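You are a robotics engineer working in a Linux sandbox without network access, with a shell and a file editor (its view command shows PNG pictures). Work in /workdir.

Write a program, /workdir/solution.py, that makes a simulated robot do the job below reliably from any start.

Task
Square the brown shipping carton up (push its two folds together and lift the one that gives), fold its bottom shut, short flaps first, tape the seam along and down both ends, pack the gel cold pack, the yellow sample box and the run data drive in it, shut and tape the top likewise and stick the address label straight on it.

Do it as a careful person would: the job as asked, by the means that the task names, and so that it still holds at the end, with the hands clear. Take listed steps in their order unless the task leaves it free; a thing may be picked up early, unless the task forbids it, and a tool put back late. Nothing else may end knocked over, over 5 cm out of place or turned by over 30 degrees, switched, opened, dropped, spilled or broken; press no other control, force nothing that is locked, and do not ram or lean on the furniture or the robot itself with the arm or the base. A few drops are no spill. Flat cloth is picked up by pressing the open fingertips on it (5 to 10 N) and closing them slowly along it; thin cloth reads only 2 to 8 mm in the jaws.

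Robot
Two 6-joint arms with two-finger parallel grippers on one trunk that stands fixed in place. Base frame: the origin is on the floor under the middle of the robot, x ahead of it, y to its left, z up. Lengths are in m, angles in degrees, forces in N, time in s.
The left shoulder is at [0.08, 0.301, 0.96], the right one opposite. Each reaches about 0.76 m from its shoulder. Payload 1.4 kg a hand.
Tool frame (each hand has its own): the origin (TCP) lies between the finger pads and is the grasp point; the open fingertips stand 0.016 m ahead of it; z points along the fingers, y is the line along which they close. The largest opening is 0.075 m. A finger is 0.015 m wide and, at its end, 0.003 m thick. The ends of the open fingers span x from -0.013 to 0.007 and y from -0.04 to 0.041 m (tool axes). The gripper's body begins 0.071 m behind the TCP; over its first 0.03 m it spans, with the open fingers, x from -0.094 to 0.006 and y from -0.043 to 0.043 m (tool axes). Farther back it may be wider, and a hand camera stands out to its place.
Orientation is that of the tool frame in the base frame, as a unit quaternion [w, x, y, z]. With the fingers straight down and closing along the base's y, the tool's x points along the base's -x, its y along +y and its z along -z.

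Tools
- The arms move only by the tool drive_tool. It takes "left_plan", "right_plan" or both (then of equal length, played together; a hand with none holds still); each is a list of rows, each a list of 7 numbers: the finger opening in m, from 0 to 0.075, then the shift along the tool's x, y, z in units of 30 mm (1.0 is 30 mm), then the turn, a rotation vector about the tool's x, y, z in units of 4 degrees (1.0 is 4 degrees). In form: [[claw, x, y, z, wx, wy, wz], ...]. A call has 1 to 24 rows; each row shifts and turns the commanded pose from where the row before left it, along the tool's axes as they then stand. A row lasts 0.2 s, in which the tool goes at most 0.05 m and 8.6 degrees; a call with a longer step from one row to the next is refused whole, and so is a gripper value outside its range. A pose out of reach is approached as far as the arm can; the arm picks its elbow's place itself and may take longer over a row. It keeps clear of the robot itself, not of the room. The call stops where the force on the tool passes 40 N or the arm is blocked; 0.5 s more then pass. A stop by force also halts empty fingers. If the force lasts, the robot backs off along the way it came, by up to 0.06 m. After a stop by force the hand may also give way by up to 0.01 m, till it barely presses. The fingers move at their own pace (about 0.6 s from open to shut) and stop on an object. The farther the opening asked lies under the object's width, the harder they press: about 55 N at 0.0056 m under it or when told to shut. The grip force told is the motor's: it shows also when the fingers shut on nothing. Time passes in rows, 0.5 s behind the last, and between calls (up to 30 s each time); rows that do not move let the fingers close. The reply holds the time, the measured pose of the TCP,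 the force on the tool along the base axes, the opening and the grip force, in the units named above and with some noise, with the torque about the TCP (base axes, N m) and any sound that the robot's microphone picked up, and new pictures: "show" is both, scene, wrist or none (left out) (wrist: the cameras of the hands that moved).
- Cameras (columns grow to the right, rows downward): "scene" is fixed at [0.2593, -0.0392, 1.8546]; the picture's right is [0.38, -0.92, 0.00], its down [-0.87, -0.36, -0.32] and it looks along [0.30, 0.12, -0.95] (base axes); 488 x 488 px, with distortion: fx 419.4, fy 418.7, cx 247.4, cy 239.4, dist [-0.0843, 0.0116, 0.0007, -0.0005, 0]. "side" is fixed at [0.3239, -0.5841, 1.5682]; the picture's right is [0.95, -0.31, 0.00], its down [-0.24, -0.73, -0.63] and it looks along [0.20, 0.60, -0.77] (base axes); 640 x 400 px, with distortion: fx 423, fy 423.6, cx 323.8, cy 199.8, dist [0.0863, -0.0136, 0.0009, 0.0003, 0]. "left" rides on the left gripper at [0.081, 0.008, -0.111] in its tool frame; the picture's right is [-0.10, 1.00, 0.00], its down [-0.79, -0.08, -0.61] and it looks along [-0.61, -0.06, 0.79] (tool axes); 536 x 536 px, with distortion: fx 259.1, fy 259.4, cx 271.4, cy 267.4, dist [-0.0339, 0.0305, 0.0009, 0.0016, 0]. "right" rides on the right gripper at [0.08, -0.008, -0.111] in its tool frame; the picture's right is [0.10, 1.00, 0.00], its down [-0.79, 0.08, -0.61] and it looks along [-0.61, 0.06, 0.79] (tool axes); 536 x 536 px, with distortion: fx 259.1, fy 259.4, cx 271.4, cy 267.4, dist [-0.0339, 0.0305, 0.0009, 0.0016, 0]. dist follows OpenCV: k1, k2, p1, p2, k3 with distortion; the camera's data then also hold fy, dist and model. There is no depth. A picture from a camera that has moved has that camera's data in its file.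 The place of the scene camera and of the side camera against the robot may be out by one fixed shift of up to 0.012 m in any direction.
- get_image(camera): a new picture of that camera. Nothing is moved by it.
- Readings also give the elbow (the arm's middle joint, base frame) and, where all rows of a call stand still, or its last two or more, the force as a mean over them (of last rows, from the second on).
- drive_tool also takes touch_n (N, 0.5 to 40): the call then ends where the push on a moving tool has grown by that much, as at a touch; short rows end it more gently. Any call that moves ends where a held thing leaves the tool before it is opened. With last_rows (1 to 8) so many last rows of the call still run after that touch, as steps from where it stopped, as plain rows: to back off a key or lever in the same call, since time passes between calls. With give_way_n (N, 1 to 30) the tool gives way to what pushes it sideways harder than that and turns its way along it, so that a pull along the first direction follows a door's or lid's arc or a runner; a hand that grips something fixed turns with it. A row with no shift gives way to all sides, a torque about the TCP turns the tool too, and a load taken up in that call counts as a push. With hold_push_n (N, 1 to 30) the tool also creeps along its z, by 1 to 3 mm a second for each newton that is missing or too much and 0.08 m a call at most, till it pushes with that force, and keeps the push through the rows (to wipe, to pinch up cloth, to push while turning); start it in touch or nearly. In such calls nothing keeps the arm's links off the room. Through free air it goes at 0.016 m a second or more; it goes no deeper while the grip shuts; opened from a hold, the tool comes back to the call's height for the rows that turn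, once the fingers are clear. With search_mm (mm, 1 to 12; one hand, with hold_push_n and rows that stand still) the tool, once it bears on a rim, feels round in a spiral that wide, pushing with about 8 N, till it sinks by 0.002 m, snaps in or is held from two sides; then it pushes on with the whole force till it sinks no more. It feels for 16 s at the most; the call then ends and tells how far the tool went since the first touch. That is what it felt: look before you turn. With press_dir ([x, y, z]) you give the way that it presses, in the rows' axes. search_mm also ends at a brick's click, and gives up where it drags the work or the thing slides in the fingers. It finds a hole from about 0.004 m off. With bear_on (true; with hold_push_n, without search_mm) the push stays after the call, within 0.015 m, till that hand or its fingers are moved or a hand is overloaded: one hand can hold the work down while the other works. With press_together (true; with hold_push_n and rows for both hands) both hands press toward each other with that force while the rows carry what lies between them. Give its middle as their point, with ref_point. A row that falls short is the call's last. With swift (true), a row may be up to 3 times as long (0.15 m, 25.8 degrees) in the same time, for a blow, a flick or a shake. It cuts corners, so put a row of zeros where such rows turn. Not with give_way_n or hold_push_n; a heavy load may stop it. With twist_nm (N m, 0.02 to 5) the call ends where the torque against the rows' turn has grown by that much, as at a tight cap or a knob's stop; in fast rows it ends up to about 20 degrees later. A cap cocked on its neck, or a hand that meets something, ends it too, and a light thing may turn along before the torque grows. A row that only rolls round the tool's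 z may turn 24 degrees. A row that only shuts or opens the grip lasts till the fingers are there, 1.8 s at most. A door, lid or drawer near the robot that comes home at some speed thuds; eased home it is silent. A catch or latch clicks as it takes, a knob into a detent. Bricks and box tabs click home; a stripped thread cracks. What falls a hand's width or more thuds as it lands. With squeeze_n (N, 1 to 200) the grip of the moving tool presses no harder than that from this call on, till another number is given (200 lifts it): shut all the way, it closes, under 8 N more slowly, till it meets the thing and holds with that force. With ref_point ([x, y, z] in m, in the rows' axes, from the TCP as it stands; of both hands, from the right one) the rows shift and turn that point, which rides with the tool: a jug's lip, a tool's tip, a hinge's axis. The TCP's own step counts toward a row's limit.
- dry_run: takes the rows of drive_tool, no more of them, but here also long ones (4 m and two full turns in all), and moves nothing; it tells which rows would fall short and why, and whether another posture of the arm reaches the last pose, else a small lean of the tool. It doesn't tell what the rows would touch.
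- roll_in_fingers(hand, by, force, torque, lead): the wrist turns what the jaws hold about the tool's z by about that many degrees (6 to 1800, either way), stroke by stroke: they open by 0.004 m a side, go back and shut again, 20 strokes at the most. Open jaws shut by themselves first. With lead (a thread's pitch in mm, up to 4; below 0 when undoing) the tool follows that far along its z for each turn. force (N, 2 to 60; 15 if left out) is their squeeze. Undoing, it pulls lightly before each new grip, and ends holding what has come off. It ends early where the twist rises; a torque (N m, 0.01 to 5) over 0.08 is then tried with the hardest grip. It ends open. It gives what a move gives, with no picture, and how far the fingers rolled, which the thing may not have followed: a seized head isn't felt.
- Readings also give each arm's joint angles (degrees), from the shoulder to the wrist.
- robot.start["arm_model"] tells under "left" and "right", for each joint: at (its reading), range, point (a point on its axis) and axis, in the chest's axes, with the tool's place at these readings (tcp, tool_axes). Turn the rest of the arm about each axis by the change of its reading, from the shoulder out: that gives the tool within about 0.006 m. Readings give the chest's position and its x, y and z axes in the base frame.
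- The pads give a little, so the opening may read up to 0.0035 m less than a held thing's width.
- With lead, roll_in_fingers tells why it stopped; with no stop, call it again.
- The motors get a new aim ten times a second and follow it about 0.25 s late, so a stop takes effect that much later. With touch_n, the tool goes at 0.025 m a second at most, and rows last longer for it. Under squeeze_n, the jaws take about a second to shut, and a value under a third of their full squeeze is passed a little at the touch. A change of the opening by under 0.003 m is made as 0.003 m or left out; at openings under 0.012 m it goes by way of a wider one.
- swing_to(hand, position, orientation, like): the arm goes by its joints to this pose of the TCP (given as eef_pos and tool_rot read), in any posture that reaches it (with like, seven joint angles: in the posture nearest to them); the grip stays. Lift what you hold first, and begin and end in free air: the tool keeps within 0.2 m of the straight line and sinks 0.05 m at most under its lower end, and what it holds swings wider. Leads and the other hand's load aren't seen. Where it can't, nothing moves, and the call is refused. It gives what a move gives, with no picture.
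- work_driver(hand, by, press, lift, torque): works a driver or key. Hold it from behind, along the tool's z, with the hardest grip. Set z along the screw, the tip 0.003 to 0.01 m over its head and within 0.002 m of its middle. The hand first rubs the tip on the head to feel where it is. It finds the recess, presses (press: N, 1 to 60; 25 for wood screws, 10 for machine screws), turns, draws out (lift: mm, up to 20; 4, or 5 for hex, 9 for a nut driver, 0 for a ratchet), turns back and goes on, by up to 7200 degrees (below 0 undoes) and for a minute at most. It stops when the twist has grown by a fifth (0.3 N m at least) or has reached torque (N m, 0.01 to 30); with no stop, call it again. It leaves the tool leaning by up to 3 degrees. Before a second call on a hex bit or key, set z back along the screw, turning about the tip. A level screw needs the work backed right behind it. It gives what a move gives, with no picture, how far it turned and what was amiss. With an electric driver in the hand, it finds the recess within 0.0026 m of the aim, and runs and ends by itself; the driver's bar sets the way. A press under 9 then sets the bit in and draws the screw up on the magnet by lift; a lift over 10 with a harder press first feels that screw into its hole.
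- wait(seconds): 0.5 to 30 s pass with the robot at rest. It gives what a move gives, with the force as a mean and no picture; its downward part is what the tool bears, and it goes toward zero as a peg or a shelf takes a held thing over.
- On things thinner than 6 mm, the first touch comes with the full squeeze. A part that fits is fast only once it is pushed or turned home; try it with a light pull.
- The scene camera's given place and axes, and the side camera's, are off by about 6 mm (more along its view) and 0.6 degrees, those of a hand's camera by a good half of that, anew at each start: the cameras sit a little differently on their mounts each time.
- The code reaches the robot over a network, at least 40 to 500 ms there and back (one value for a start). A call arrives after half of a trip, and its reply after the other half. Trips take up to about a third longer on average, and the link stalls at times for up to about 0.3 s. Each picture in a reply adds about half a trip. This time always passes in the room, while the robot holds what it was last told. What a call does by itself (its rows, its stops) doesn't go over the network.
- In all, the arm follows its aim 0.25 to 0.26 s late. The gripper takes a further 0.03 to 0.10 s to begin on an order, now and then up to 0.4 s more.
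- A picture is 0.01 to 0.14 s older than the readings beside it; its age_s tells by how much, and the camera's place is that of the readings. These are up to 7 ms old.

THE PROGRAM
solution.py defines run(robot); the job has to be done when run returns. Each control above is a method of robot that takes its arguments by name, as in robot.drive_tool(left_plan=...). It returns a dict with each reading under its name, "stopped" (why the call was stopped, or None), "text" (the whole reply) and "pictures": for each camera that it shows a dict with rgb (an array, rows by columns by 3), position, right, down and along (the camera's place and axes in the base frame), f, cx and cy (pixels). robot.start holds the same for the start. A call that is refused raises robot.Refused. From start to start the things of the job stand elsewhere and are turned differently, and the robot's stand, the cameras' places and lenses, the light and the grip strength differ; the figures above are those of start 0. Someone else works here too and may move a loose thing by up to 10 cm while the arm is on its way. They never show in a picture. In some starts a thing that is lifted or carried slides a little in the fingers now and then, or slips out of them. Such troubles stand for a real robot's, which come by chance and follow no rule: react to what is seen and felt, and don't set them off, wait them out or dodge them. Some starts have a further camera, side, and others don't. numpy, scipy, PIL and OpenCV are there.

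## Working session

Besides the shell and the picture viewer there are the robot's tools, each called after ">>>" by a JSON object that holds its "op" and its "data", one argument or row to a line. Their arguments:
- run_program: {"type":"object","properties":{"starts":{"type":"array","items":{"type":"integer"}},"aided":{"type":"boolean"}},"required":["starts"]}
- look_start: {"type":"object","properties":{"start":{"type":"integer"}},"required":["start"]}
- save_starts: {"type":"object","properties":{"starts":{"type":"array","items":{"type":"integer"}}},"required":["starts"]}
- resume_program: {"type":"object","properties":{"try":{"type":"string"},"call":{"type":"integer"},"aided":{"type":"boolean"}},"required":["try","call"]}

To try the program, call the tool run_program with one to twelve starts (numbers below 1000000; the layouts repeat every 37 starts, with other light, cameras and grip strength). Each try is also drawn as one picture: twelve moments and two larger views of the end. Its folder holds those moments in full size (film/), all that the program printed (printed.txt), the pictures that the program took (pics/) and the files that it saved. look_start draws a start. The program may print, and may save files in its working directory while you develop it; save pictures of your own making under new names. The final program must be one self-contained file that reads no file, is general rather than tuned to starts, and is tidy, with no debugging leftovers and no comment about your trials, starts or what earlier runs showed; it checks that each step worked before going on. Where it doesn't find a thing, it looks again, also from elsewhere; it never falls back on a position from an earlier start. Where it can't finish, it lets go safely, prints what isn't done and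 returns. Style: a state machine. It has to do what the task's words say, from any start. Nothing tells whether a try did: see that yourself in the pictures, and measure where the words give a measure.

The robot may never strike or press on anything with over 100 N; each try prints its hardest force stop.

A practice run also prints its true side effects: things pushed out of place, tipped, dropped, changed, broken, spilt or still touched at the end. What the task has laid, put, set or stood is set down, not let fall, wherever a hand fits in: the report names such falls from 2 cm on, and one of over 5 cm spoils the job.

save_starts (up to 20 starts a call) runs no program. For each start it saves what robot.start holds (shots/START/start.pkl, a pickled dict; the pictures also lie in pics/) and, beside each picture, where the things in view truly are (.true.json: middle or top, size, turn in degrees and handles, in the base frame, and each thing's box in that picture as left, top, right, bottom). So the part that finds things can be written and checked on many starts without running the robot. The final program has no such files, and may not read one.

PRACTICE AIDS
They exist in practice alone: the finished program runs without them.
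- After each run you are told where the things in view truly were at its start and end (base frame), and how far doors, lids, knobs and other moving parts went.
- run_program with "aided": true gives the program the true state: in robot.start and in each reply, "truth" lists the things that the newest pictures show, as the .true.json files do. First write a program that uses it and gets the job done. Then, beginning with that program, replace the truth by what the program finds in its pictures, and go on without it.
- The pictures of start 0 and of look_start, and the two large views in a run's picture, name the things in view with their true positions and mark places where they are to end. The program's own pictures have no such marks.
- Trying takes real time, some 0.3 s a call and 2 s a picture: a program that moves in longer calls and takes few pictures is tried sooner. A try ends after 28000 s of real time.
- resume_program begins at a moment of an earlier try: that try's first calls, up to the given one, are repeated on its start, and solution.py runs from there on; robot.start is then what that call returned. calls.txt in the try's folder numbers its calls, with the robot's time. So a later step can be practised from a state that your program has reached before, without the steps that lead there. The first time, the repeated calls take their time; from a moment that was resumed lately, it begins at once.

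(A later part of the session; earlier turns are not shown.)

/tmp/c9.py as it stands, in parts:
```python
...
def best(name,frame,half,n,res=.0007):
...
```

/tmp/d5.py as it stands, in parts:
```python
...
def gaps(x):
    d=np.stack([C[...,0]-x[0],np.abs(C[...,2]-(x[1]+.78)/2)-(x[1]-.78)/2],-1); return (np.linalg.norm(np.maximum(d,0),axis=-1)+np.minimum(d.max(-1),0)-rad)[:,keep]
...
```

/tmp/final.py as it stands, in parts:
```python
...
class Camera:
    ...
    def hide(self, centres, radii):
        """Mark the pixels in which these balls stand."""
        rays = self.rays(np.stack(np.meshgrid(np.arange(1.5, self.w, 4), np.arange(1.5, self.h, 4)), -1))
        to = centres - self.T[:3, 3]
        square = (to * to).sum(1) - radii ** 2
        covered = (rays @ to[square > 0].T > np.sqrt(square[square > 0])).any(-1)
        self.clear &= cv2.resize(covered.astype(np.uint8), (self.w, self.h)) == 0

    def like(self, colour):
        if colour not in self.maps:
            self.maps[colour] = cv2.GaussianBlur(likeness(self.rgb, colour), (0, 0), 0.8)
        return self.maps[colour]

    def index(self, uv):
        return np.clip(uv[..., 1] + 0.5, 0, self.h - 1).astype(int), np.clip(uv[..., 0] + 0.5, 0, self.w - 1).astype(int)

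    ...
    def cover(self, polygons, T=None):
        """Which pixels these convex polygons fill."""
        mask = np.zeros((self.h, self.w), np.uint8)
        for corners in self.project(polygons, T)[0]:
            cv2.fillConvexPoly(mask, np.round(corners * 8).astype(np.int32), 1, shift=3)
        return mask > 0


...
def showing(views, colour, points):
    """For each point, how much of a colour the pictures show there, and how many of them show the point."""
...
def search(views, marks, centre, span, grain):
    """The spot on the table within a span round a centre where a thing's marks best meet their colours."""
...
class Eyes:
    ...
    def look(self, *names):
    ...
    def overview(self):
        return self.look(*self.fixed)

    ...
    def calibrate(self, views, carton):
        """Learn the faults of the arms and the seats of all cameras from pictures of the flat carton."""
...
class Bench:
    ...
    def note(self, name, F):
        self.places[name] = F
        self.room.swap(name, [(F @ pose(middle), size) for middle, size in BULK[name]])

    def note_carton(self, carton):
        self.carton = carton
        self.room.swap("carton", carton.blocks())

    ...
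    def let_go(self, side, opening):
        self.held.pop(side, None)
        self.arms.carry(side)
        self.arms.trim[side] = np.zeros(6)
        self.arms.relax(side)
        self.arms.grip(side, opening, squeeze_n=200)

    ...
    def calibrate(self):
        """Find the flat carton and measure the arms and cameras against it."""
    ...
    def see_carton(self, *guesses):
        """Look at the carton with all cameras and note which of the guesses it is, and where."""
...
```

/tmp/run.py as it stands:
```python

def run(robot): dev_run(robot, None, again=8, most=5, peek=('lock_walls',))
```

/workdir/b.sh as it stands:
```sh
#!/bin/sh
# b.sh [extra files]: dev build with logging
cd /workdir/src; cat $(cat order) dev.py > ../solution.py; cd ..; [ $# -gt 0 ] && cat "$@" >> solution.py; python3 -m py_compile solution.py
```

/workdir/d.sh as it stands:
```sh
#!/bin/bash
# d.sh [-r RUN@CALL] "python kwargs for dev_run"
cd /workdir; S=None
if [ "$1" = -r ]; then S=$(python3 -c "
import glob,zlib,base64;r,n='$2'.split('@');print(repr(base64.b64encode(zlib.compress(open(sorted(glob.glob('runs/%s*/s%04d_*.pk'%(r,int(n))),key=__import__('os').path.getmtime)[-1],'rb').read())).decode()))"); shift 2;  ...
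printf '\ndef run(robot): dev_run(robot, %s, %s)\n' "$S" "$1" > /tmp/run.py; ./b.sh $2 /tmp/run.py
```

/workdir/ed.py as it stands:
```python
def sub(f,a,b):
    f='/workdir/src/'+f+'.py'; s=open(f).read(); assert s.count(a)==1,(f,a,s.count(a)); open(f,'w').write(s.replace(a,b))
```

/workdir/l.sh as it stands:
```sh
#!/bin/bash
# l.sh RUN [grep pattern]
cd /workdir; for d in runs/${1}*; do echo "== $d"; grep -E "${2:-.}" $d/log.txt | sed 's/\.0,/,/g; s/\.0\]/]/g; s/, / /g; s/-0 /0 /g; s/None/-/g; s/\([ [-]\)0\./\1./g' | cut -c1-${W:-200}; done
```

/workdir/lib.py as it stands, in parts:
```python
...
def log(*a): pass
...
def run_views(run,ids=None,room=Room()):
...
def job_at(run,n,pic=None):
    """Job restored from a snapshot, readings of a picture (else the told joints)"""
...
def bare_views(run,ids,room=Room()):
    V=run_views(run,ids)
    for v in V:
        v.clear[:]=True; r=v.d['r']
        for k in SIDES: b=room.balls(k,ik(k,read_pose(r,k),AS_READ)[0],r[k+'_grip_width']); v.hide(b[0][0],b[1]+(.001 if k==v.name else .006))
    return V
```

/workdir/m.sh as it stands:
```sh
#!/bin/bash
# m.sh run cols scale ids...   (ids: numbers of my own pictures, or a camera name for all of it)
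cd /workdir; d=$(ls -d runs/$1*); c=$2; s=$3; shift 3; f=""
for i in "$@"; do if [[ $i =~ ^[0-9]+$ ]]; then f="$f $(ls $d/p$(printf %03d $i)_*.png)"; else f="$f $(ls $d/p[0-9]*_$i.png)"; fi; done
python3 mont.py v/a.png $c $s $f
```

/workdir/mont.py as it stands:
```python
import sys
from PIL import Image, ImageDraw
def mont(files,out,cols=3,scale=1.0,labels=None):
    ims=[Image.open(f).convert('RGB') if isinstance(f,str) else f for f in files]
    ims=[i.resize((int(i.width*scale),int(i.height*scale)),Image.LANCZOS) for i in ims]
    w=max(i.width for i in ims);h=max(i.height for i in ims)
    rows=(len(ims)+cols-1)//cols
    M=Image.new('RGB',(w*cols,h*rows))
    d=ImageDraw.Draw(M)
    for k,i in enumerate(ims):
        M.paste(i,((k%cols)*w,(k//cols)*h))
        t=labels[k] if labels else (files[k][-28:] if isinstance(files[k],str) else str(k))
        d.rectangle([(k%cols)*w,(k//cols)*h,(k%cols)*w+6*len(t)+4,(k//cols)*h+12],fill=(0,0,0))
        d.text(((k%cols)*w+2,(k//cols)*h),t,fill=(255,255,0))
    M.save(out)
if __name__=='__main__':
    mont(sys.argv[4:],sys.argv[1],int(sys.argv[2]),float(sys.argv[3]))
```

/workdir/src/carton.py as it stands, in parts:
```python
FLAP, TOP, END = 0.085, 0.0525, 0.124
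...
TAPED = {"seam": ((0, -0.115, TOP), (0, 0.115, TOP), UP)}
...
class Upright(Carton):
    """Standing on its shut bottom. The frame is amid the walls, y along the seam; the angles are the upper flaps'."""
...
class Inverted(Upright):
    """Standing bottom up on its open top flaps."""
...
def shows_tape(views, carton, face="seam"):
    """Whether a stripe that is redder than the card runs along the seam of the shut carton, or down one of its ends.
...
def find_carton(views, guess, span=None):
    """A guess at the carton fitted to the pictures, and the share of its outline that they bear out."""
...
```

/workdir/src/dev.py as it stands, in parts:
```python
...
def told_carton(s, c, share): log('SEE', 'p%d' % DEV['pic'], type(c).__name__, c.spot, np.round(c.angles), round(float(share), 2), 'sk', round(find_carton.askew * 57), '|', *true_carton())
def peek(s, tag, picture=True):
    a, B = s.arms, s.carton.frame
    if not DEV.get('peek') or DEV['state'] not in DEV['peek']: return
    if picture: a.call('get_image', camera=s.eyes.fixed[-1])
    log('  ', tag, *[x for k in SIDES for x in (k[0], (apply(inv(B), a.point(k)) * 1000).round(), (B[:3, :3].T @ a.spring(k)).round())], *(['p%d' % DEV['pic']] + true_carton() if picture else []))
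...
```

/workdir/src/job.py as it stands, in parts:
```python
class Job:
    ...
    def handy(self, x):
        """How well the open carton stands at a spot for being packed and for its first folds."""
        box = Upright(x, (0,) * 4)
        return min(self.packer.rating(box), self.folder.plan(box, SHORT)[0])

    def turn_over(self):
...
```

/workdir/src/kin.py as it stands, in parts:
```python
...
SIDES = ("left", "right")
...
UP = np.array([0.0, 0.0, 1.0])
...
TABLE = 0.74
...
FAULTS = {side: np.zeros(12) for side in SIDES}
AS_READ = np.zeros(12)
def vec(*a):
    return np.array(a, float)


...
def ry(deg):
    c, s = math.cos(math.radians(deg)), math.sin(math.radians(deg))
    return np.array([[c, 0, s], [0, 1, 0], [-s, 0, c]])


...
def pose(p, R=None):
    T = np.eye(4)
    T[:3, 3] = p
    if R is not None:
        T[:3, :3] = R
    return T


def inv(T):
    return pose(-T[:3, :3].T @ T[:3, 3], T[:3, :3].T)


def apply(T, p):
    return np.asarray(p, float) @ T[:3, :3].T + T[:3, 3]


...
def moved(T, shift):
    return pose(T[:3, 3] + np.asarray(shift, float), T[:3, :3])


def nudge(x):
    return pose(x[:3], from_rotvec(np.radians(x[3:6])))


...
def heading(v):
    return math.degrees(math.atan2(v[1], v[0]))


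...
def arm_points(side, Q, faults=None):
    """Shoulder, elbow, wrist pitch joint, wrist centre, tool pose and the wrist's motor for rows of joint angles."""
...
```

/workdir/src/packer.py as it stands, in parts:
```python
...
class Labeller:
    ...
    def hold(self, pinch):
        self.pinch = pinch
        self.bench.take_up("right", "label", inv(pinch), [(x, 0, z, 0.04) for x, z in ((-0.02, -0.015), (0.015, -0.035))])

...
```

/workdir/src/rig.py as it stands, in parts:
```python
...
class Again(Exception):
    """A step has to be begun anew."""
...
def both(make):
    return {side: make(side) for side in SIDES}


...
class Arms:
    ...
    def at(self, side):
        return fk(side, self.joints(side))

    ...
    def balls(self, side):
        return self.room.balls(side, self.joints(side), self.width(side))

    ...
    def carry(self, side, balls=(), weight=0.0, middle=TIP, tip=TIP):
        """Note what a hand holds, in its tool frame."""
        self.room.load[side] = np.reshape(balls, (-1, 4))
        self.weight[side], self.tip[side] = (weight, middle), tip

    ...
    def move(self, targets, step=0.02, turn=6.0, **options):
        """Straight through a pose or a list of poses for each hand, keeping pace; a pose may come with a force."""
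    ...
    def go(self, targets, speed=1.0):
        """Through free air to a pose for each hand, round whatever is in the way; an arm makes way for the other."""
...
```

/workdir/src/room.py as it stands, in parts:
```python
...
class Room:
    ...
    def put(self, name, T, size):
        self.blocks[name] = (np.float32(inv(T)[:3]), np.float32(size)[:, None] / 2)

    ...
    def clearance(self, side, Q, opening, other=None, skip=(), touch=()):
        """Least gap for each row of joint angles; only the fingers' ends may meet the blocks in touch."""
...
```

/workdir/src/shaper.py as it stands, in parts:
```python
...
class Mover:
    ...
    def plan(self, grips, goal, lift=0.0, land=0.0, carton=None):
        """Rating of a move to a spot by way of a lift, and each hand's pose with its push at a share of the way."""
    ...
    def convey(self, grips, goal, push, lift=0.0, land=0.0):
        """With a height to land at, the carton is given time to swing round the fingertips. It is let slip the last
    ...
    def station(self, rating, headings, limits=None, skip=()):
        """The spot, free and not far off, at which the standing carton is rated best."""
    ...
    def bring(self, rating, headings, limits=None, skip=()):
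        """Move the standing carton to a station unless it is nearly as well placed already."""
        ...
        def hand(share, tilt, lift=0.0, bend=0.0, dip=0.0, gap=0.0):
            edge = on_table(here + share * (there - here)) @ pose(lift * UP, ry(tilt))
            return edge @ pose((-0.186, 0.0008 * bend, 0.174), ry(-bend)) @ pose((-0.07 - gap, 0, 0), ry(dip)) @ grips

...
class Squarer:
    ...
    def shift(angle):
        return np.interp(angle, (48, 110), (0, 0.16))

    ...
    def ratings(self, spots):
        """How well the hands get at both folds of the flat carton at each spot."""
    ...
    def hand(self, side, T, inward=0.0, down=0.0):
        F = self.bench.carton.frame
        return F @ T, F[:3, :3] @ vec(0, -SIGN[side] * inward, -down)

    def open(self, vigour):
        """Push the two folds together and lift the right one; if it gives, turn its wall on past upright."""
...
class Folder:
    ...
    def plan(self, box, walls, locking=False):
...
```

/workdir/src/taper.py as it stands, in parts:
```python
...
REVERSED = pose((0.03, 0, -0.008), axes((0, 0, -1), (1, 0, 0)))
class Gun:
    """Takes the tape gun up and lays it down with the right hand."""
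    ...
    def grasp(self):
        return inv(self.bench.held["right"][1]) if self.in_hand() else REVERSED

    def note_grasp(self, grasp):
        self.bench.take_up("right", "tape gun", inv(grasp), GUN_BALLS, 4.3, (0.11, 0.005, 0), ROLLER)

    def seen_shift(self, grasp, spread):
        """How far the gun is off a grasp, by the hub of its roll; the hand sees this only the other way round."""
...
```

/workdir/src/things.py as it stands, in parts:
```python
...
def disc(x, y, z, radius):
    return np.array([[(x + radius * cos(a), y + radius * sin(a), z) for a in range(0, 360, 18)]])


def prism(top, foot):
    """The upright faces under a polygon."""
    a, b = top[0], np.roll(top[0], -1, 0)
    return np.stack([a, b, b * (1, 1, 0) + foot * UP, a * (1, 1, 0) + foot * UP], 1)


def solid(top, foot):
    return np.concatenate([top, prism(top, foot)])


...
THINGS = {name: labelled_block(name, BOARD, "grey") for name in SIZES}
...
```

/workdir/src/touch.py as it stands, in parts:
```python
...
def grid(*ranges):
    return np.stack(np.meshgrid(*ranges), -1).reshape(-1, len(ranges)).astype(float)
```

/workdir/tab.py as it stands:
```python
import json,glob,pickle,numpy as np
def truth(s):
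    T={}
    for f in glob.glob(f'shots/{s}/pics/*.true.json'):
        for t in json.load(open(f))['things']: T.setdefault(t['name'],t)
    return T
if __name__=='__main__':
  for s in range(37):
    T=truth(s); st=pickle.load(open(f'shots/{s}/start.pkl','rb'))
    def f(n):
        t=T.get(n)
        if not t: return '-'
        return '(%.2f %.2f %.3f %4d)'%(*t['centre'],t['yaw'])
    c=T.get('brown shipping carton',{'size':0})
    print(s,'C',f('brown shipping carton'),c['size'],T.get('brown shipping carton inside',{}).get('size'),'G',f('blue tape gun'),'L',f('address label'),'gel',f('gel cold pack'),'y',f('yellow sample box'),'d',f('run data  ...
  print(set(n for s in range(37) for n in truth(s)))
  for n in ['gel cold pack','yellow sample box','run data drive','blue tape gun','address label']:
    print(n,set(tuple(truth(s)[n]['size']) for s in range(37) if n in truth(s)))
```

View /workdir/v/a.png

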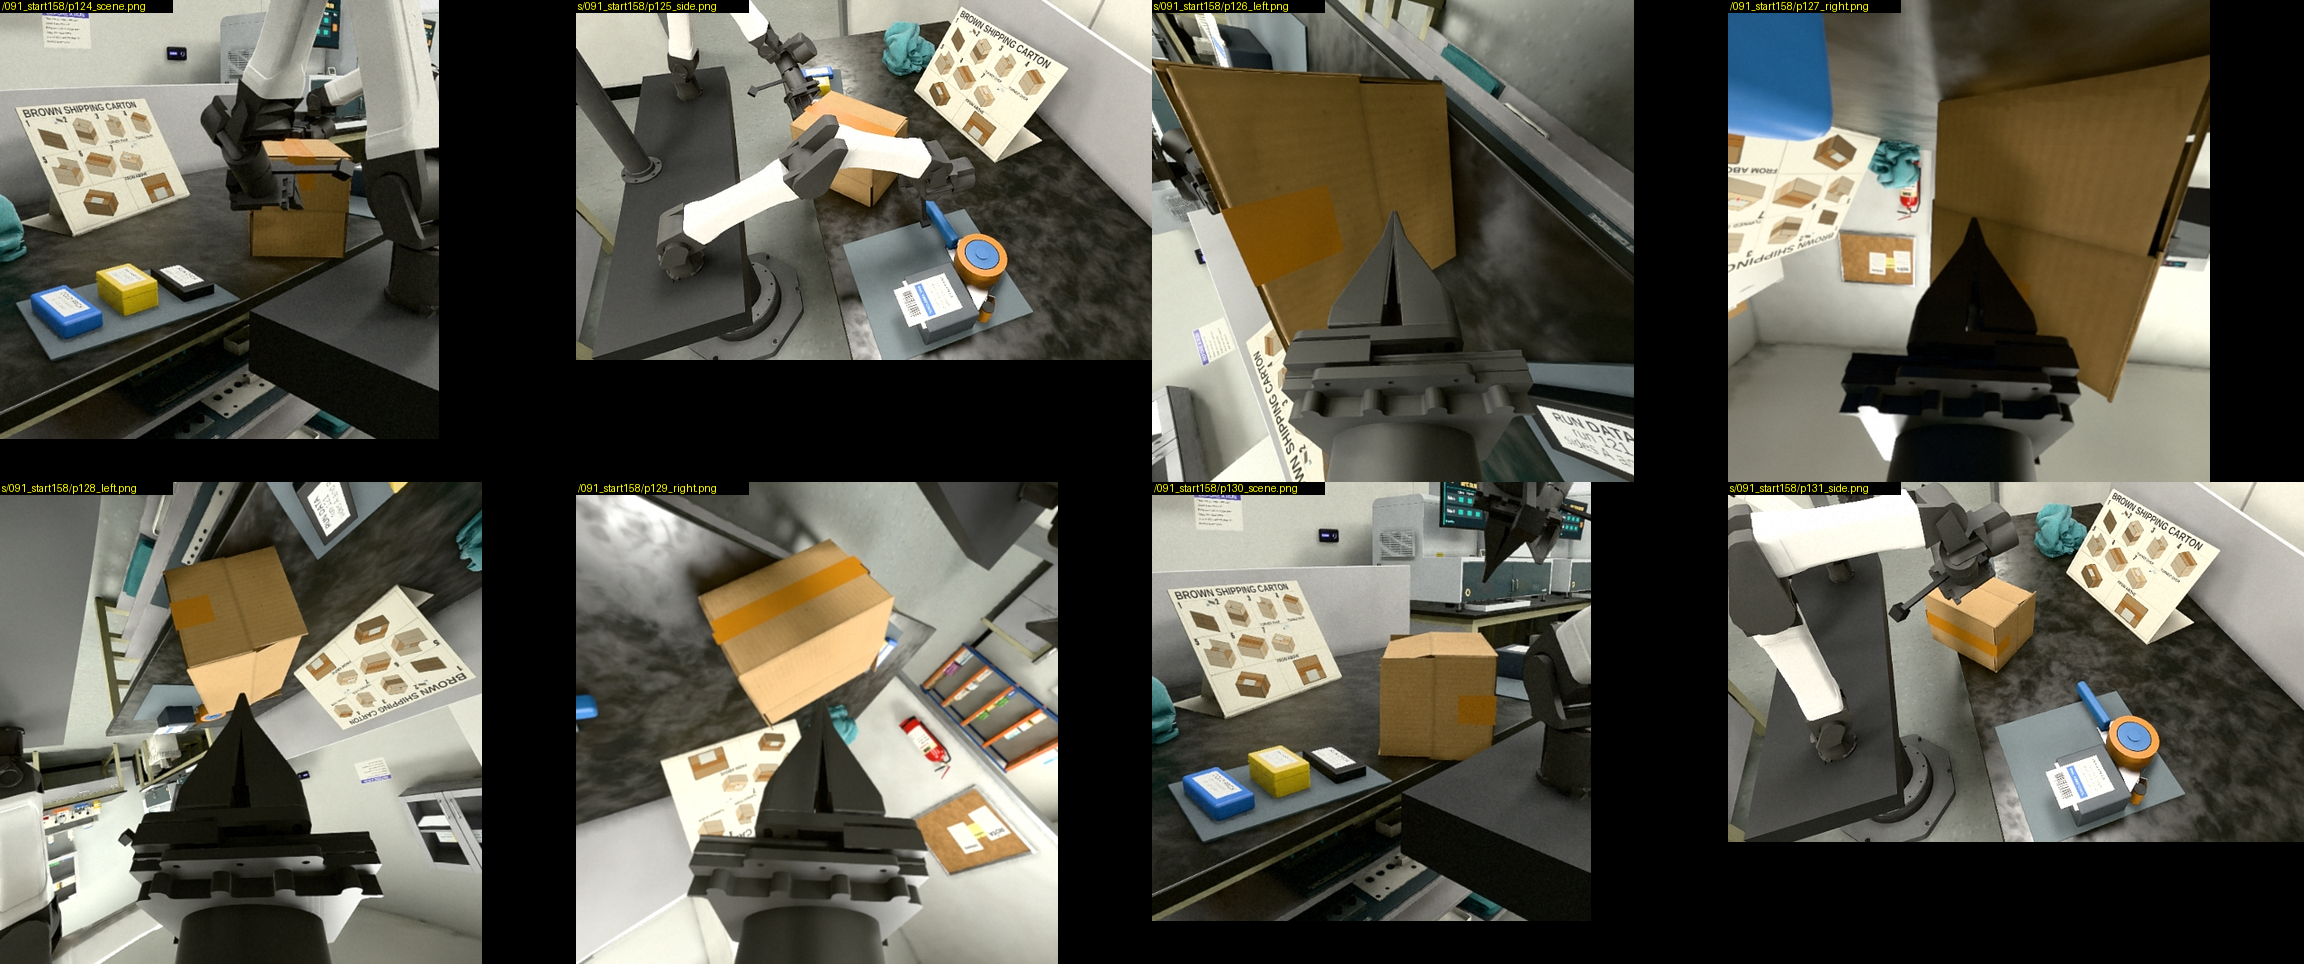

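```bash
cd /workdir && PYTHONPATH=. python3 - <<'E'
from ed import sub
sub('carton','''    HEIGHT, LEGS = 0.1355, FLAP

''','''    HEIGHT, LEGS = 0.1355, FLAP


class Toppled(Inverted):
    """Lying on a long wall, its shut bottom toward the robot."""

    HEIGHT, FACING = 0.089, -1

    @property
    def frame(self):
        return super().frame @ pose((self.FACING * FLAP / 2, 0, 0), ry(90 * self.FACING))


class ToppledAway(Toppled):
    FACING = 1

''')
E
cat > /tmp/b.py <<'E'
from lib import *
from multiprocessing import Pool
def one(d):
    L=open(d+'/log.txt').read(); m=re.search(r'SEE p(\d+) Upright (\[.*?\])',L)
    if not m or 'STATE turn_over' not in L: return
    p=int(m[1]); x=np.array(eval(m[2])); n=4 if glob.glob(d+'/p*_side.png') else 3
    V=run_views(d[5:],range(p-n+1,p+1)); o=[]
    for K,a in ((Upright,0),(Inverted,90),(Toppled,90),(ToppledAway,90)):
        c,s=find_carton(V,K(x,(a,)*4)); c,s=find_carton(V,c)
        o.append('%.2f %s'%(s,''.join({None:'?',True:'T',False:'-'}[shows_tape(V,c,f)] for f in TAPED) if a else ''))
    return d[5:]+' '+' | '.join(o)
with Pool(2) as P:
    for r in P.imap(one,sorted(glob.glob('runs/09[01]_*')+glob.glob('runs/08[1-9]_*'))):
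        if r: print(r)
E
./p /tmp/b.py
```

```text
081_start106 0.77  | 0.85 --? | 0.73 --? | 0.61 ?-?
081_start127 0.82  | 0.87 --- | 0.70 --- | 0.56 ---
081_start132 0.77  | 0.89 --? | 0.72 --? | 0.64 --?
081_start134 0.74  | 0.86 --- | 0.76 --- | 0.64 ---
081_start136 0.85  | 0.84 --- | 0.67 --- | 0.62 ---
081_start144 0.75  | 0.84 --- | 0.75 --- | 0.57 ?--
081_start38 0.76  | 0.84 --- | 0.60 --- | 0.56 ---
081_start85 0.69  | 0.74 --- | 0.69 --- | 0.46 ?--
081_start88 0.75  | 0.82 --- | 0.58 --- | 0.57 ---
081_start94 0.78  | 0.83 --- | 0.63 --- | 0.50 ---
087_start150 0.70  | 0.89 --? | 0.74 --? | 0.68 ?-?
087_start153 0.77  | 0.82 --- | 0.73 --- | 0.64 ?--
087_start154 0.86  | 0.86 --- | 0.76 --- | 0.62 ?--
087_start156 0.71  | 0.83 --- | 0.63 --- | 0.40 ---
087_start161 0.68  | 0.83 --- | 0.65 --- | 0.69 --?
087_start163 0.88  | 0.88 --- | 0.73 --- | 0.56 ?--
087_start165 0.83  | 0.90 --- | 0.72 --- | 0.52 ?--
087_start166 0.82  | 0.85 --- | 0.67 --- | 0.50 ---
087_start170 0.68  | 0.75 --- | 0.69 --? | 0.58 ---
091_start155 0.82  | 0.84 --- | 0.53 --- | 0.60 ---
091_start158 0.56  | 0.39 --- | 0.70 TTT | 0.60 ?--
091_start172 0.79  | 0.87 --- | 0.66 --- | 0.68 ---
091_start174 0.82  | 0.80 --- | 0.65 --- | 0.58 ?--
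091_start178 0.78  | 0.86 --? | 0.65 --? | 0.58 --?
091_start179 0.80  | 0.87 --- | 0.69 --- | 0.62 ?--
091_start182 0.74  | 0.85 --- | 0.76 --- | 0.58 ?--
091_start183 0.73  | 0.83 --? | 0.64 --? | 0.61 --?
091_start184 0.78  | 0.85 --- | 0.75 --- | 0.56 ?--
```

```bash
cd /workdir && sed -n 25,125p src/kin.py
```

```text
def vec(*a):
    return np.array(a, float)


def unit(v):
    v = np.asarray(v, float)
    return v / np.linalg.norm(v)


def rot(axis, deg):
    return Rotation.from_rotvec(unit(axis) * math.radians(deg)).as_matrix()


def rx(deg):
    c, s = math.cos(math.radians(deg)), math.sin(math.radians(deg))
    return np.array([[1, 0, 0], [0, c, -s], [0, s, c]])


def ry(deg):
    c, s = math.cos(math.radians(deg)), math.sin(math.radians(deg))
    return np.array([[c, 0, s], [0, 1, 0], [-s, 0, c]])


def rz(deg):
    c, s = math.cos(math.radians(deg)), math.sin(math.radians(deg))
    return np.array([[c, -s, 0], [s, c, 0], [0, 0, 1]])


def rotvec(R):
    return Rotation.from_matrix(R).as_rotvec()


def from_rotvec(v):
    return Rotation.from_rotvec(v).as_matrix()


def angle_of(R):
    return math.degrees(math.acos(max(-1.0, min(1.0, (np.trace(R) - 1) / 2))))


def wrap(deg, period=360.0):
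    return (deg + period / 2) % period - period / 2


def pose(p, R=None):
    T = np.eye(4)
    T[:3, 3] = p
    if R is not None:
        T[:3, :3] = R
    return T


def inv(T):
    return pose(-T[:3, :3].T @ T[:3, 3], T[:3, :3].T)


def apply(T, p):
    return np.asarray(p, float) @ T[:3, :3].T + T[:3, 3]


def axes(z, x):
    """Orientation with this z axis and an x axis as near as may be to the given one."""
    z = unit(z)
    x = unit(np.asarray(x, float) - z * np.dot(x, z))
    return np.column_stack([x, np.cross(z, x), z])


def moved(T, shift):
    return pose(T[:3, 3] + np.asarray(shift, float), T[:3, :3])


def nudge(x):
    return pose(x[:3], from_rotvec(np.radians(x[3:6])))


def tip_at(p, R):
    """The tool pose that has the ends of the fingers at p."""
    return pose(np.asarray(p, float) - R @ TIP, R)


def aim(yaw, pitch, roll=0.0):
    """The tool's orientation: heading, lean of the fingers outward from straight down, and roll."""
    return rz(yaw) @ ry(180 - pitch) @ rz(roll)


def heading(v):
    return math.degrees(math.atan2(v[1], v[0]))


def sin(deg):
    return math.sin(math.radians(deg))


def cos(deg):
    return math.cos(math.radians(deg))


def blend(A, B, t):
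    R = A[:3, :3] @ from_rotvec(rotvec(A[:3, :3].T @ B[:3, :3]) * t)
    return pose(A[:3, 3] * (1 - t) + B[:3, 3] * t, R)
```

```bash
cd /workdir && PYTHONPATH=. python3 - <<'E'
from ed import sub
sub('room','''        self.load = {side: np.zeros((0, 4)) for side in SIDES}

''','''        self.load = {side: np.zeros((0, 4)) for side in SIDES}
        self.fence_pole()

    def fence_pole(self):
        """The robot keeps its right wrist some way off the pole, and judges that by its own readings."""
        true, read = (arm_points("right", vec(95, 4, 130, -50, 135, 0), faults)[3][0] for faults in (FAULTS["right"], AS_READ))
        self.put("pole's fence", pose(vec(-0.062, 0, 1.4) + true - read), (0.08, 0.08, 1.0))

''')
sub('bench','''        views = self.calibrate()
''','''        views = self.calibrate()
        self.room.fence_pole()
''')
sub('room','''        ends = np.maximum(self.clearance(side, np.array([start, goal]), opening, other), -0.02) - 0.004

        def cost(nodes):''','''        def gaps(Q):
            return np.array([self.clearance(side, Q, opening, other, skip) for skip in ((), ("carton",))])

        ends = [np.maximum(gaps(q[None]), -0.02) - 0.004 for q in (start, goal)]

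        def cost(nodes):''')
sub('room','''            short = max(0.0, (wanted - self.clearance(side, Q, opening, other)).max(),
                        min(0.06, outreach[0]) - outreach.min() - 0.005)''','''            short = max(0.0, (wanted - gaps(Q)).max(), min(0.06, outreach[0]) - outreach.min() - 0.005)''')
sub('taper','''        self.note_grasp(self.grasp() @ inv(nudge(self.seen_shift(self.grasp(), (0.008, 0.001, 0.002, 0.5, 6, 0.5)))))
''','''        before, shift = self.droop(), self.seen_shift(self.grasp(), (0.008, 0.001, 0.002, 0.5, 6, 0.5))
        self.note_grasp(self.grasp() @ inv(nudge(shift)) if shift.any() else self.seek_grasp())
        if self.droop() > max(self.MOST_DROOP, before + 15):
            raise Again("the tape gun has swung down in the fingers")

    def seek_grasp(self):
        """Of all the ways in which the gun may hang in the fingers, the one that the pictures bear out best."""
        views, T = self.bench.eyes.look("right") + self.bench.eyes.overview(), self.arms.at("right")
        grasps = [self.grasp()] + [pose((x, 0, z), ry(-droop) @ REVERSED[:3, :3])
                                   for x, z, droop in grid(np.arange(-0.056, 0.06, 0.006), (-0.01, 0, 0.01), range(-24, 109, 3))]
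        scores = np.prod([showing(views, colour, np.array([apply(T @ inv(grasp), points - 0.034 * UP) for grasp in grasps]))[0].mean(1)
                          for colour, points in THINGS["tape gun"].marks], 0)
        log('!! seek grasp', scores[0], scores.max(), grasps[scores.argmax()][:3, 2:].T) #D
        return grasps[scores.argmax() if scores.max() > 2 * scores[0] else 0]

    def droop(self):
        """By how many degrees the gun's nose has sunk in the fingers."""
        x, _, z = self.grasp()[:3, 2]
        return heading((-z, x))
''')
sub('taper','''    SWERVES = ((0, 0), (0.02, -10), (0.03, -18), (0.03, 15))
''','''    SWERVES = ((0, 0), (0.02, -10), (0.03, -18), (0.03, 15))
    MOST_DROOP = 20
''')
sub('taper','''        arms, grasp = self.arms, self.grasp()
        T = self.hold(F, grasp, self.LEANS[self.ratings(F[None], grasp).argmax()])
''','''        (self.lower_by_nose if self.droop() > self.MOST_DROOP else self.lower)(F, self.grasp())
        self.bench.let_go("right", 0.05)
        self.bench.note("tape gun", F)
        self.arms.move({"right": moved(self.arms.at("right"), 0.07 * UP)})

    def lower(self, F, grasp):
        arms, T = self.arms, self.hold(F, grasp, self.LEANS[self.ratings(F[None], grasp).argmax()])
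''')
sub('taper','''        arms.move({"right": moved(T, -0.004 * UP)}, 0.006)
        self.bench.let_go("right", 0.05)
        self.bench.note("tape gun", F)
        arms.move({"right": moved(arms.at("right"), 0.07 * UP)})
''','''        arms.move({"right": moved(T, -0.004 * UP)}, 0.006)

    def lower_by_nose(self, F, grasp):
        """Set the nose of the drooping gun down, and sink the hand round it, so that the gun swings back in the fingers."""
        nose, dip = vec(0.24, 0, -0.029), self.droop() - self.MOST_DROOP
        arc = [F @ pose(nose + 0.034 * UP, ry(angle)) @ pose(-nose) @ grasp for angle in np.linspace(dip, -2, 8)]
        self.arms.go({"right": moved(arc[0], 0.06 * UP)}, 0.7)
        self.bench.peek('over') #D
        self.arms.move({"right": [pose(T[:3, 3], arc[0][:3, :3]) for T in arc]}, 0.008)
        self.bench.peek('down') #D
        if self.arms.at("right")[2, 3] > arc[-1][2, 3] + 0.04:
            raise Again("the tape gun wouldn't lie down")
''')
sub('job','''        if self.taper.plan(self.bench.carton)[0] < -0.05 * self.visits["tape"]:''','''        if self.gun.droop() > Gun.MOST_DROOP or self.taper.plan(self.bench.carton)[0] < -0.05 * self.visits["tape"]:''')
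sub('job','''        land = Upright.HEIGHT - Inverted.HEIGHT + 2 * 0.033
        self.mover.bring(lambda x: self.mover.plan(grips, x, 0.08, land, box._replace(spot=x))[0], range(10, 46, 5))
        goal, _ = self.mover.station(lambda x: min(self.handy(x), self.mover.plan(grips, x, 0.08, land)[0]), range(-10, 41, 5))
        self.mover.convey(grips, goal, 6.5, 0.08, land)
        self.bench.note_carton(Upright(goal, (0,) * 4))
        unturned = box._replace(spot=self.bench.see_carton().spot)
        if not shows_tape(self.bench.views, unturned):
            return "pack"
        self.bench.note_carton(unturned)
        return "turn_over"
''','''        lift, land = TABLE + vec(0.1825, Upright.HEIGHT + 0.033) - apply(box.frame, grips["left"][0])[2]
        self.mover.bring(lambda x: self.mover.plan(grips, x, lift, land, box._replace(spot=x))[0], range(10, 46, 5))
        goal, _ = self.mover.station(lambda x: min(self.handy(x), self.mover.plan(grips, x, lift, land)[0]), range(-10, 41, 5))
        self.mover.convey(grips, goal, 6.5, lift, land)
        self.bench.note_carton(Upright(goal, (0,) * 4))
        return "turn_over" if self.bench.see_way_up().LEGS else "pack"
''')
sub('job','''    def turn_over(self):
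''','''    def turn_over(self):
        """Lifted between two fingertips near its open end, the carton swings upright by its own weight."""
''')
sub('bench','''    def approach(self, targets''','''    def see_way_up(self):
        """With one end open, the carton's outline is alike whichever way it lies; its tape tells which."""
        wrong = [shape(self.carton.spot, (90,) * 4) for shape in (Inverted, Toppled, ToppledAway)]
        x = self.see_carton(self.carton, *wrong).spot
        fits = [find_carton(self.views, guess._replace(spot=x))[0] for guess in (Upright(x, (0,) * 4), *wrong)]
        faces = [sum(bool(shows_tape(self.views, fit, face)) for face in TAPED) for fit in fits[1:]]
        self.note_carton(find_carton(self.views, fits[np.argmax([0, *faces])])[0])
        self.told_carton(self.carton, max(faces)) #D
        return self.carton

    def approach(self, targets''')
E
cat > /tmp/b.py <<'E'
from lib import *
import lib
def log(*a): print(*a)
lib.log=log
for run,n,ids in (('091_start177',278,[109,110,112]),('091_start177',305,[116,117,118]),('091_start175',288,[118,119,121]),('091_start175',363,[132,133,134])):
    job=job_at(run,n,ids[-1]); V=bare_views(run,ids)
    job.bench.eyes.look=lambda *a:V[-1:]
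    for k in (V[:-1],[]):
        job.bench.eyes.overview=lambda:k
        g=job.gun.seek_grasp()
    t=V[-1].d['T']['blue tape gun']; print(apply(inv(job.arms.at('right')@inv(g)),np.array([t['handles'][0],t['centre']])).ravel())
E
./p /tmp/b.py; ./d.sh -r 091_start158@329 "stop=('pack',), peek=('turn_over',), again=4, most=4"
```

```text
!! seek grasp 0.001183807074702919 0.05457945744850903 [[ 0.999  0.     0.052]
 [-0.026  0.     0.01 ]]
!! seek grasp 0.013503666009858742 0.029960624744941322 [[-0.259  0.    -0.966]
 [-0.056  0.    -0.01 ]]
[-0.078  0.006 -0.035 -0.108  0.024 -0.124]
!! seek grasp 0.001738235374963205 0.0628264747477271 [[ 0.999  0.     0.052]
 [-0.026  0.     0.01 ]]
!! seek grasp 0.017655632949977382 0.03177145310809295 [[-0.259  0.    -0.966]
 [-0.056  0.    -0.01 ]]
[ 0.013  0.002 -0.036  0.005  0.02  -0.13 ]
!! seek grasp 0.07041341314574462 0.0813625231624984 [[-0.052  0.    -0.999]
 [ 0.04   0.     0.01 ]]
!! seek grasp 0.14992666767814716 0.202196569030589 [[ 0.545  0.    -0.839]
 [ 0.046  0.     0.01 ]]
[ 0.003 -0.     0.012  0.095  0.017  0.008]
!! seek grasp 0.13117380355343186 0.1718064247952304 [[-0.052  0.    -0.999]
 [ 0.04   0.     0.   ]]
!! seek grasp 0.09642778873548116 0.1259183480306904 [[ 0.669  0.    -0.743]
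 [ 0.058  0.    -0.01 ]]
[-0.003 -0.006  0.014  0.091  0.01   0.014]
```

```bash
cd /workdir && PYTHONPATH=. python3 - <<'E'
from ed import sub
s=open('src/taper.py').read()
a=s.index('    def seek_grasp'); b=s.index('    def droop')
s=s[:a]+'''    def seek_grasp(self):
        """Of all the ways in which the gun may hang in the fingers, the one in which its roll best covers its colours."""
        view, T, roll = self.bench.eyes.look("right")[0], self.arms.at("right"), solid(disc(0.13, 0.027, 0.024, 0.052), -0.024)
        grasps = [self.grasp()] + [pose((x, 0, -0.004), ry(-droop) @ REVERSED[:3, :3])
                                   for x, droop in grid(np.arange(-0.056, 0.06, 0.007), range(-24, 109, 3))]
        gain = (view.like("orange") + view.like("blue") - 0.4) * view.clear
        scores = np.array([gain[view.cover(apply(T @ inv(grasp), roll))].sum() for grasp in grasps])
        log('!! seek grasp', scores[0], scores.max(), grasps[scores.argmax()][:3, 2:].T.ravel()) #D
        return grasps[scores.argmax() if scores[0] < 0.7 * scores.max() - 300 and scores.max() > 0 else 0]

'''+s[b:]
open('src/taper.py','w').write(s)
E
cat > /tmp/b.py <<'E'
from lib import *
import lib,time
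def log(*a): print(*a,end=' ')
lib.log=log
for run,n,i in (('091_start177',278,108),('091_start177',278,112),('091_start177',305,118),('091_start175',288,121),('091_start175',363,134),('091_start175',363,126)):
    job=job_at(run,n,i); V=run_views(run,[i]); v=V[0]; v.clear[:]=True; job.arms.carry('right'); c,r=job.arms.balls('right'); v.hide(c[0],r+.001)
    job.bench.eyes.look=lambda *a:V; t0=time.time()
    g=job.gun.seek_grasp()
    t=V[-1].d['T']['blue tape gun']; print(apply(inv(job.arms.at('right')@inv(g)),np.array([t['handles'][0],t['centre']])).ravel(),round(time.time()-t0,1))
E
./p /tmp/b.py; ./d.sh -r 091_start158@329 "stop=('pack',), peek=('turn_over',), again=4, most=4"
```

```text
Traceback (most recent call last):
  File "/tmp/b.py", line 8, in <module>
    g=job.gun.seek_grasp()
  File "taper.py", line 96, in seek_grasp
    for k in SIDES: b=room.balls(k,ik(k,read_pose(r,k),AS_READ)[0],r[k+'_grip_width']); v.hide(b[0][0],b[1]+(.001 if k==v.name else .006))
                                                                             ^^^^^^^^^^^^^^^^^^^^^^^^^^^^^^^^^^^^^^^^^^^^^^
  File "things.py", line 27, in solid
    g=lambda n:T.get('brown shipping carton '+n,T.get(n))
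           ^^^^^^^^^^^^^^^^^^^^^^^^^^^^^^^^^^^^^^^
ValueError: all the input array dimensions except for the concatenation axis must match exactly, but along dimension 1, the array at index 0 has size 20 and the array at index 1 has size 4
```

```bash
cd /workdir && PYTHONPATH=. python3 - <<'E'
from ed import sub
sub('taper','''solid(disc(0.13, 0.027, 0.024, 0.052), -0.024)''','''disc(0.13, 0.027, 0.024, 0.052)''')
sub('taper','''        gain = (view.like("orange") + view.like("blue") - 0.4) * view.clear
        scores = np.array([gain[view.cover(apply(T @ inv(grasp), roll))].sum() for grasp in grasps])
''','''        gain, rim = (view.like("orange") + view.like("blue") - 0.4) * view.clear, prism(roll, -0.024)
        scores = np.array([gain[view.cover(apply(F, roll)) | view.cover(apply(F, rim))].sum() for F in T @ np.linalg.inv(grasps)])
''')
E
./p /tmp/b.py; ./d.sh -r 091_start158@329 "stop=('pack',), peek=('turn_over',), again=4, most=4"
```

```text
!! seek grasp 26340.779998720078 29895.96677241735 [-0.156  0.    -0.988  0.028  0.    -0.004] [0.006 0.    0.003 0.099 0.018 0.002] 0.3
!! seek grasp -22621.23009804485 914.1619439591157 [ 0.966  0.     0.259 -0.049  0.    -0.004] [-0.016  0.006 -0.011  0.075  0.024  0.008] 0.3
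!! seek grasp -22602.792164302395 842.0494234461288 [ 0.966  0.     0.259 -0.056  0.    -0.004] [-0.022  0.003 -0.009  0.07   0.021  0.011] 0.3
!! seek grasp 30669.264219397417 35092.24606618588 [-0.156  0.    -0.988  0.028  0.    -0.004] [ 0.003 -0.     0.012  0.095  0.017  0.008] 0.3
!! seek grasp 30110.920612870177 38268.229791574384 [-0.208  0.    -0.978  0.028  0.    -0.004] [-0.003 -0.006  0.014  0.091  0.01   0.014] 0.3
!! seek grasp 31199.09842414592 34338.56134645947 [-0.156  0.    -0.988  0.028  0.    -0.004] [-0.    -0.007  0.013  0.093  0.011  0.007] 0.3
```

```bash
cd /workdir && PYTHONPATH=. python3 - <<'E'
from ed import sub
sub('taper','''scores[0] < 0.7 * scores.max() - 300 and scores.max() > 0''','''scores.max() > max(300, 1.6 * scores[0])''')
sub('shaper','''        arms.move(both(lambda side: [hand(side, share, lift, push) for''','''        self.bench.peek('squeezed') #D
        arms.move(both(lambda side: [hand(side, share, lift, push) for''')
E
./d.sh -r 091_start158@329 "stop=('pack',), peek=('turn_over',), again=4, most=4"
```

```text
(no output)
```

>>> {"op": "resume_program", "data": {
  "try": "091_start158",
  "call": 329,
  "aided": true
}}

```text
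start 158: the program ran to its end; ended at 702 s after 43 calls; force stops 0; side effects: none; picture: runs/092_start158/film.png
truly, at the start (base frame, m): brown shipping carton middle [0.51, 0.068, 0.742], turned -92.0 degrees; gel cold pack middle [0.471, 0.463, 0.757], turned 176.0 degrees; brown shipping carton inside top [0.466, 0.069, 0.828], turned -92.0 degrees; yellow sample box middle [0.454, 0.372, 0.765], turned 173.0 degrees; run data drive middle [0.438, 0.281, 0.754], turned 169.0 degrees; address label middle [0.503, -0.495, 0.821], turned -87.0 degrees; brown shipping carton back bottom flap middle [0.412, -0.099, 0.752], turned to 0.0 degrees (shut 90.0, open 0.0); brown shipping carton left bottom flap middle [0.421, 0.106, 0.749], turned to 0.0 degrees (shut 90.0, open 0.0); brown shipping carton right bottom flap middle [0.415, -0.134, 0.745], turned to -0.0 degrees (shut 90.0, open 0.0); brown shipping carton front bottom flap middle [0.417, 0.071, 0.742], turned to 0.0 degrees (shut 90.0, open 0.0); outgoing goods board middle [0.454, 0.372, 0.742], turned 170.0 degrees; brown shipping carton left wall middle [0.511, 0.103, 0.749], turned to 2.0 degrees (shut 90.0, open 0.0); brown shipping carton back wall middle [0.506, -0.102, 0.752], turned to 178.0 degrees (shut 90.0, open 0.0); brown shipping carton right wall middle [0.505, -0.137, 0.745], turned to 2.0 degrees (shut 90.0, open 0.0); brown shipping carton left top flap middle [0.601, 0.101, 0.749], turned to 0.0 degrees (shut 90.0, open 0.0); brown shipping carton back top flap middle [0.599, -0.104, 0.752], turned to 0.0 degrees (shut 90.0, open 0.0)
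truly, at the end (base frame, m): brown shipping carton middle [0.539, 0.109, 0.792], turned -78.0 degrees; gel cold pack middle [0.471, 0.468, 0.757], turned 178.0 degrees; yellow sample box middle [0.457, 0.377, 0.765], turned 174.0 degrees; run data drive middle [0.443, 0.286, 0.754], turned 171.0 degrees; address label middle [0.503, -0.495, 0.821], turned -87.0 degrees; brown shipping carton right top flap middle [0.482, -0.031, 0.882], turned to 0.0 degrees (shut 90.0, open 0.0); brown shipping carton left top flap middle [0.429, 0.207, 0.882], turned to 0.0 degrees (shut 90.0, open 0.0); brown shipping carton back top flap middle [0.372, 0.066, 0.886], turned to 0.9 degrees (shut 90.0, open 0.0); brown shipping carton right wall middle [0.482, -0.031, 0.792], turned to 87.8 degrees (shut 90.0, open 0.0); brown shipping carton left wall middle [0.429, 0.207, 0.792], turned to 87.8 degrees (shut 90.0, open 0.0); brown shipping carton back wall middle [0.371, 0.066, 0.792], turned to 92.2 degrees (shut 90.0, open 0.0); brown shipping carton front top flap middle [0.539, 0.109, 0.886], turned to 0.8 degrees (shut 90.0, open 0.0); brown shipping carton right bottom flap middle [0.471, 0.01, 0.746], turned to 89.9 degrees (shut 90.0, open 0.0); brown shipping carton left bottom flap middle [0.44, 0.165, 0.746], turned to 89.9 degrees (shut 90.0, open 0.0); brown shipping carton back bottom flap middle [0.414, 0.075, 0.742], turned to 90.2 degrees (shut 90.0, open 0.0); outgoing goods board middle [0.457, 0.377, 0.742], turned 172.0 degrees
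truly, parts that move: brown shipping carton back bottom flap turns from 90 (shut) to 0 (open) degrees: 0 at the start, -7.9 to 90.3 on the way, 90.2 at the end; brown shipping carton left bottom flap turns from 90 (shut) to 0 (open) degrees: 0 at the start, 0 to 154.1 on the way, 89.9 at the end; brown shipping carton right bottom flap turns from 90 (shut) to 0 (open) degrees: -0 at the start, -0 to 153.9 on the way, 89.9 at the end; brown shipping carton front bottom flap turns from 90 (shut) to 0 (open) degrees: 0 at the start, 0 to 90.3 on the way, 90.2 at the end; brown shipping carton left wall turns from 90 (shut) to 0 (open) degrees: 2 at the start, 2 to 135 on the way, 87.8 at the end; brown shipping carton back wall turns from 90 (shut) to 0 (open) degrees: 178 at the start, 45 to 178 on the way, 92.2 at the end; brown shipping carton right wall turns from 90 (shut) to 0 (open) degrees: 2 at the start, 2 to 135 on the way, 87.8 at the end; brown shipping carton left top flap turns from 90 (shut) to 0 (open) degrees: 0 at the start, 0 to 0 on the way, 0 at the end
```

```bash
cd /workdir; W=250 ./l.sh 092; ./m.sh 092 3 1 side
```

```text
== runs/092_start158
STATE turn_over #329 sim 614 real 0 cpu 1
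station [.47 -.04 40] 1.0
rating move the carton .775
glance carton p119 .812 .81
   squeezed l [-4 125 18] [-1 -7 -1] r [4 -127 17] [0 6 0] p120 in [.467 -.04 .921 59] tilt 90 wall 88 b [90 90 90 90] t [0 0 1 -]
   conveyed l [26 126 32] [-1 -5 2] r [-40 -120 33] [2 5 0] p121 in [.459 -.043 .936 42] tilt 85 wall 88 b [90 90 90 90] t [0 0 1 -]
   landed l [27 125 21] [-1 -5 1] r [-39 -121 26] [2 6 0] p122 in [.461 -.041 .927 42] tilt 88 wall 88 b [90 90 90 90] t [0 0 1 -]
SEE p126 Inverted [.467 -.04 41.666] [88 84 89 81] .81 sk -1 | in [.463 -.04 .921 42] tilt 90 wall 88 b [90 90 90 90] t [0 - 1 1]
station [.43 .08 15] .343
rating move the carton .981
glance carton p130 .813 .811
   squeezed l [0 126 -30] [0 -6 -0] r [9 -122 -29] [0 6 -0] p131 in [.463 -.04 .921 42] tilt 90 wall - b [90 90 90 90] t [0 0 1 1]
   conveyed l [104 228 51] [-2 -5 0] r [4 1 53] [2 5 0] p132 in [.395 .073 .833 10] tilt 48 wall 88 b [90 90 90 90] t [0 0 1 1]
   landed l [103 229 -36] [-2 -5 -1] r [4 1 -31] [2 5 -0] p133 in [.455 .091 .748 13] tilt 90 wall 88 b [90 90 90 90] t [0 0 1 1]
SEE p137 Inverted [.459 .094 11.685] [93 86 92 90] .78 sk 1 | in [.455 .091 .748 12] tilt 90 wall 88 b [90 90 - 90] t [0 0 1 1]
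SEE p137 Upright [.459 .092 12.008] [4 0 3 -1] .0 sk 2 | in [.455 .091 .748 12] tilt 90 wall 88 b [90 90 - 90] t [0 0 1 1]
STATE pack #372 sim 699 real 144 cpu 10
END pack #372 real 144
```

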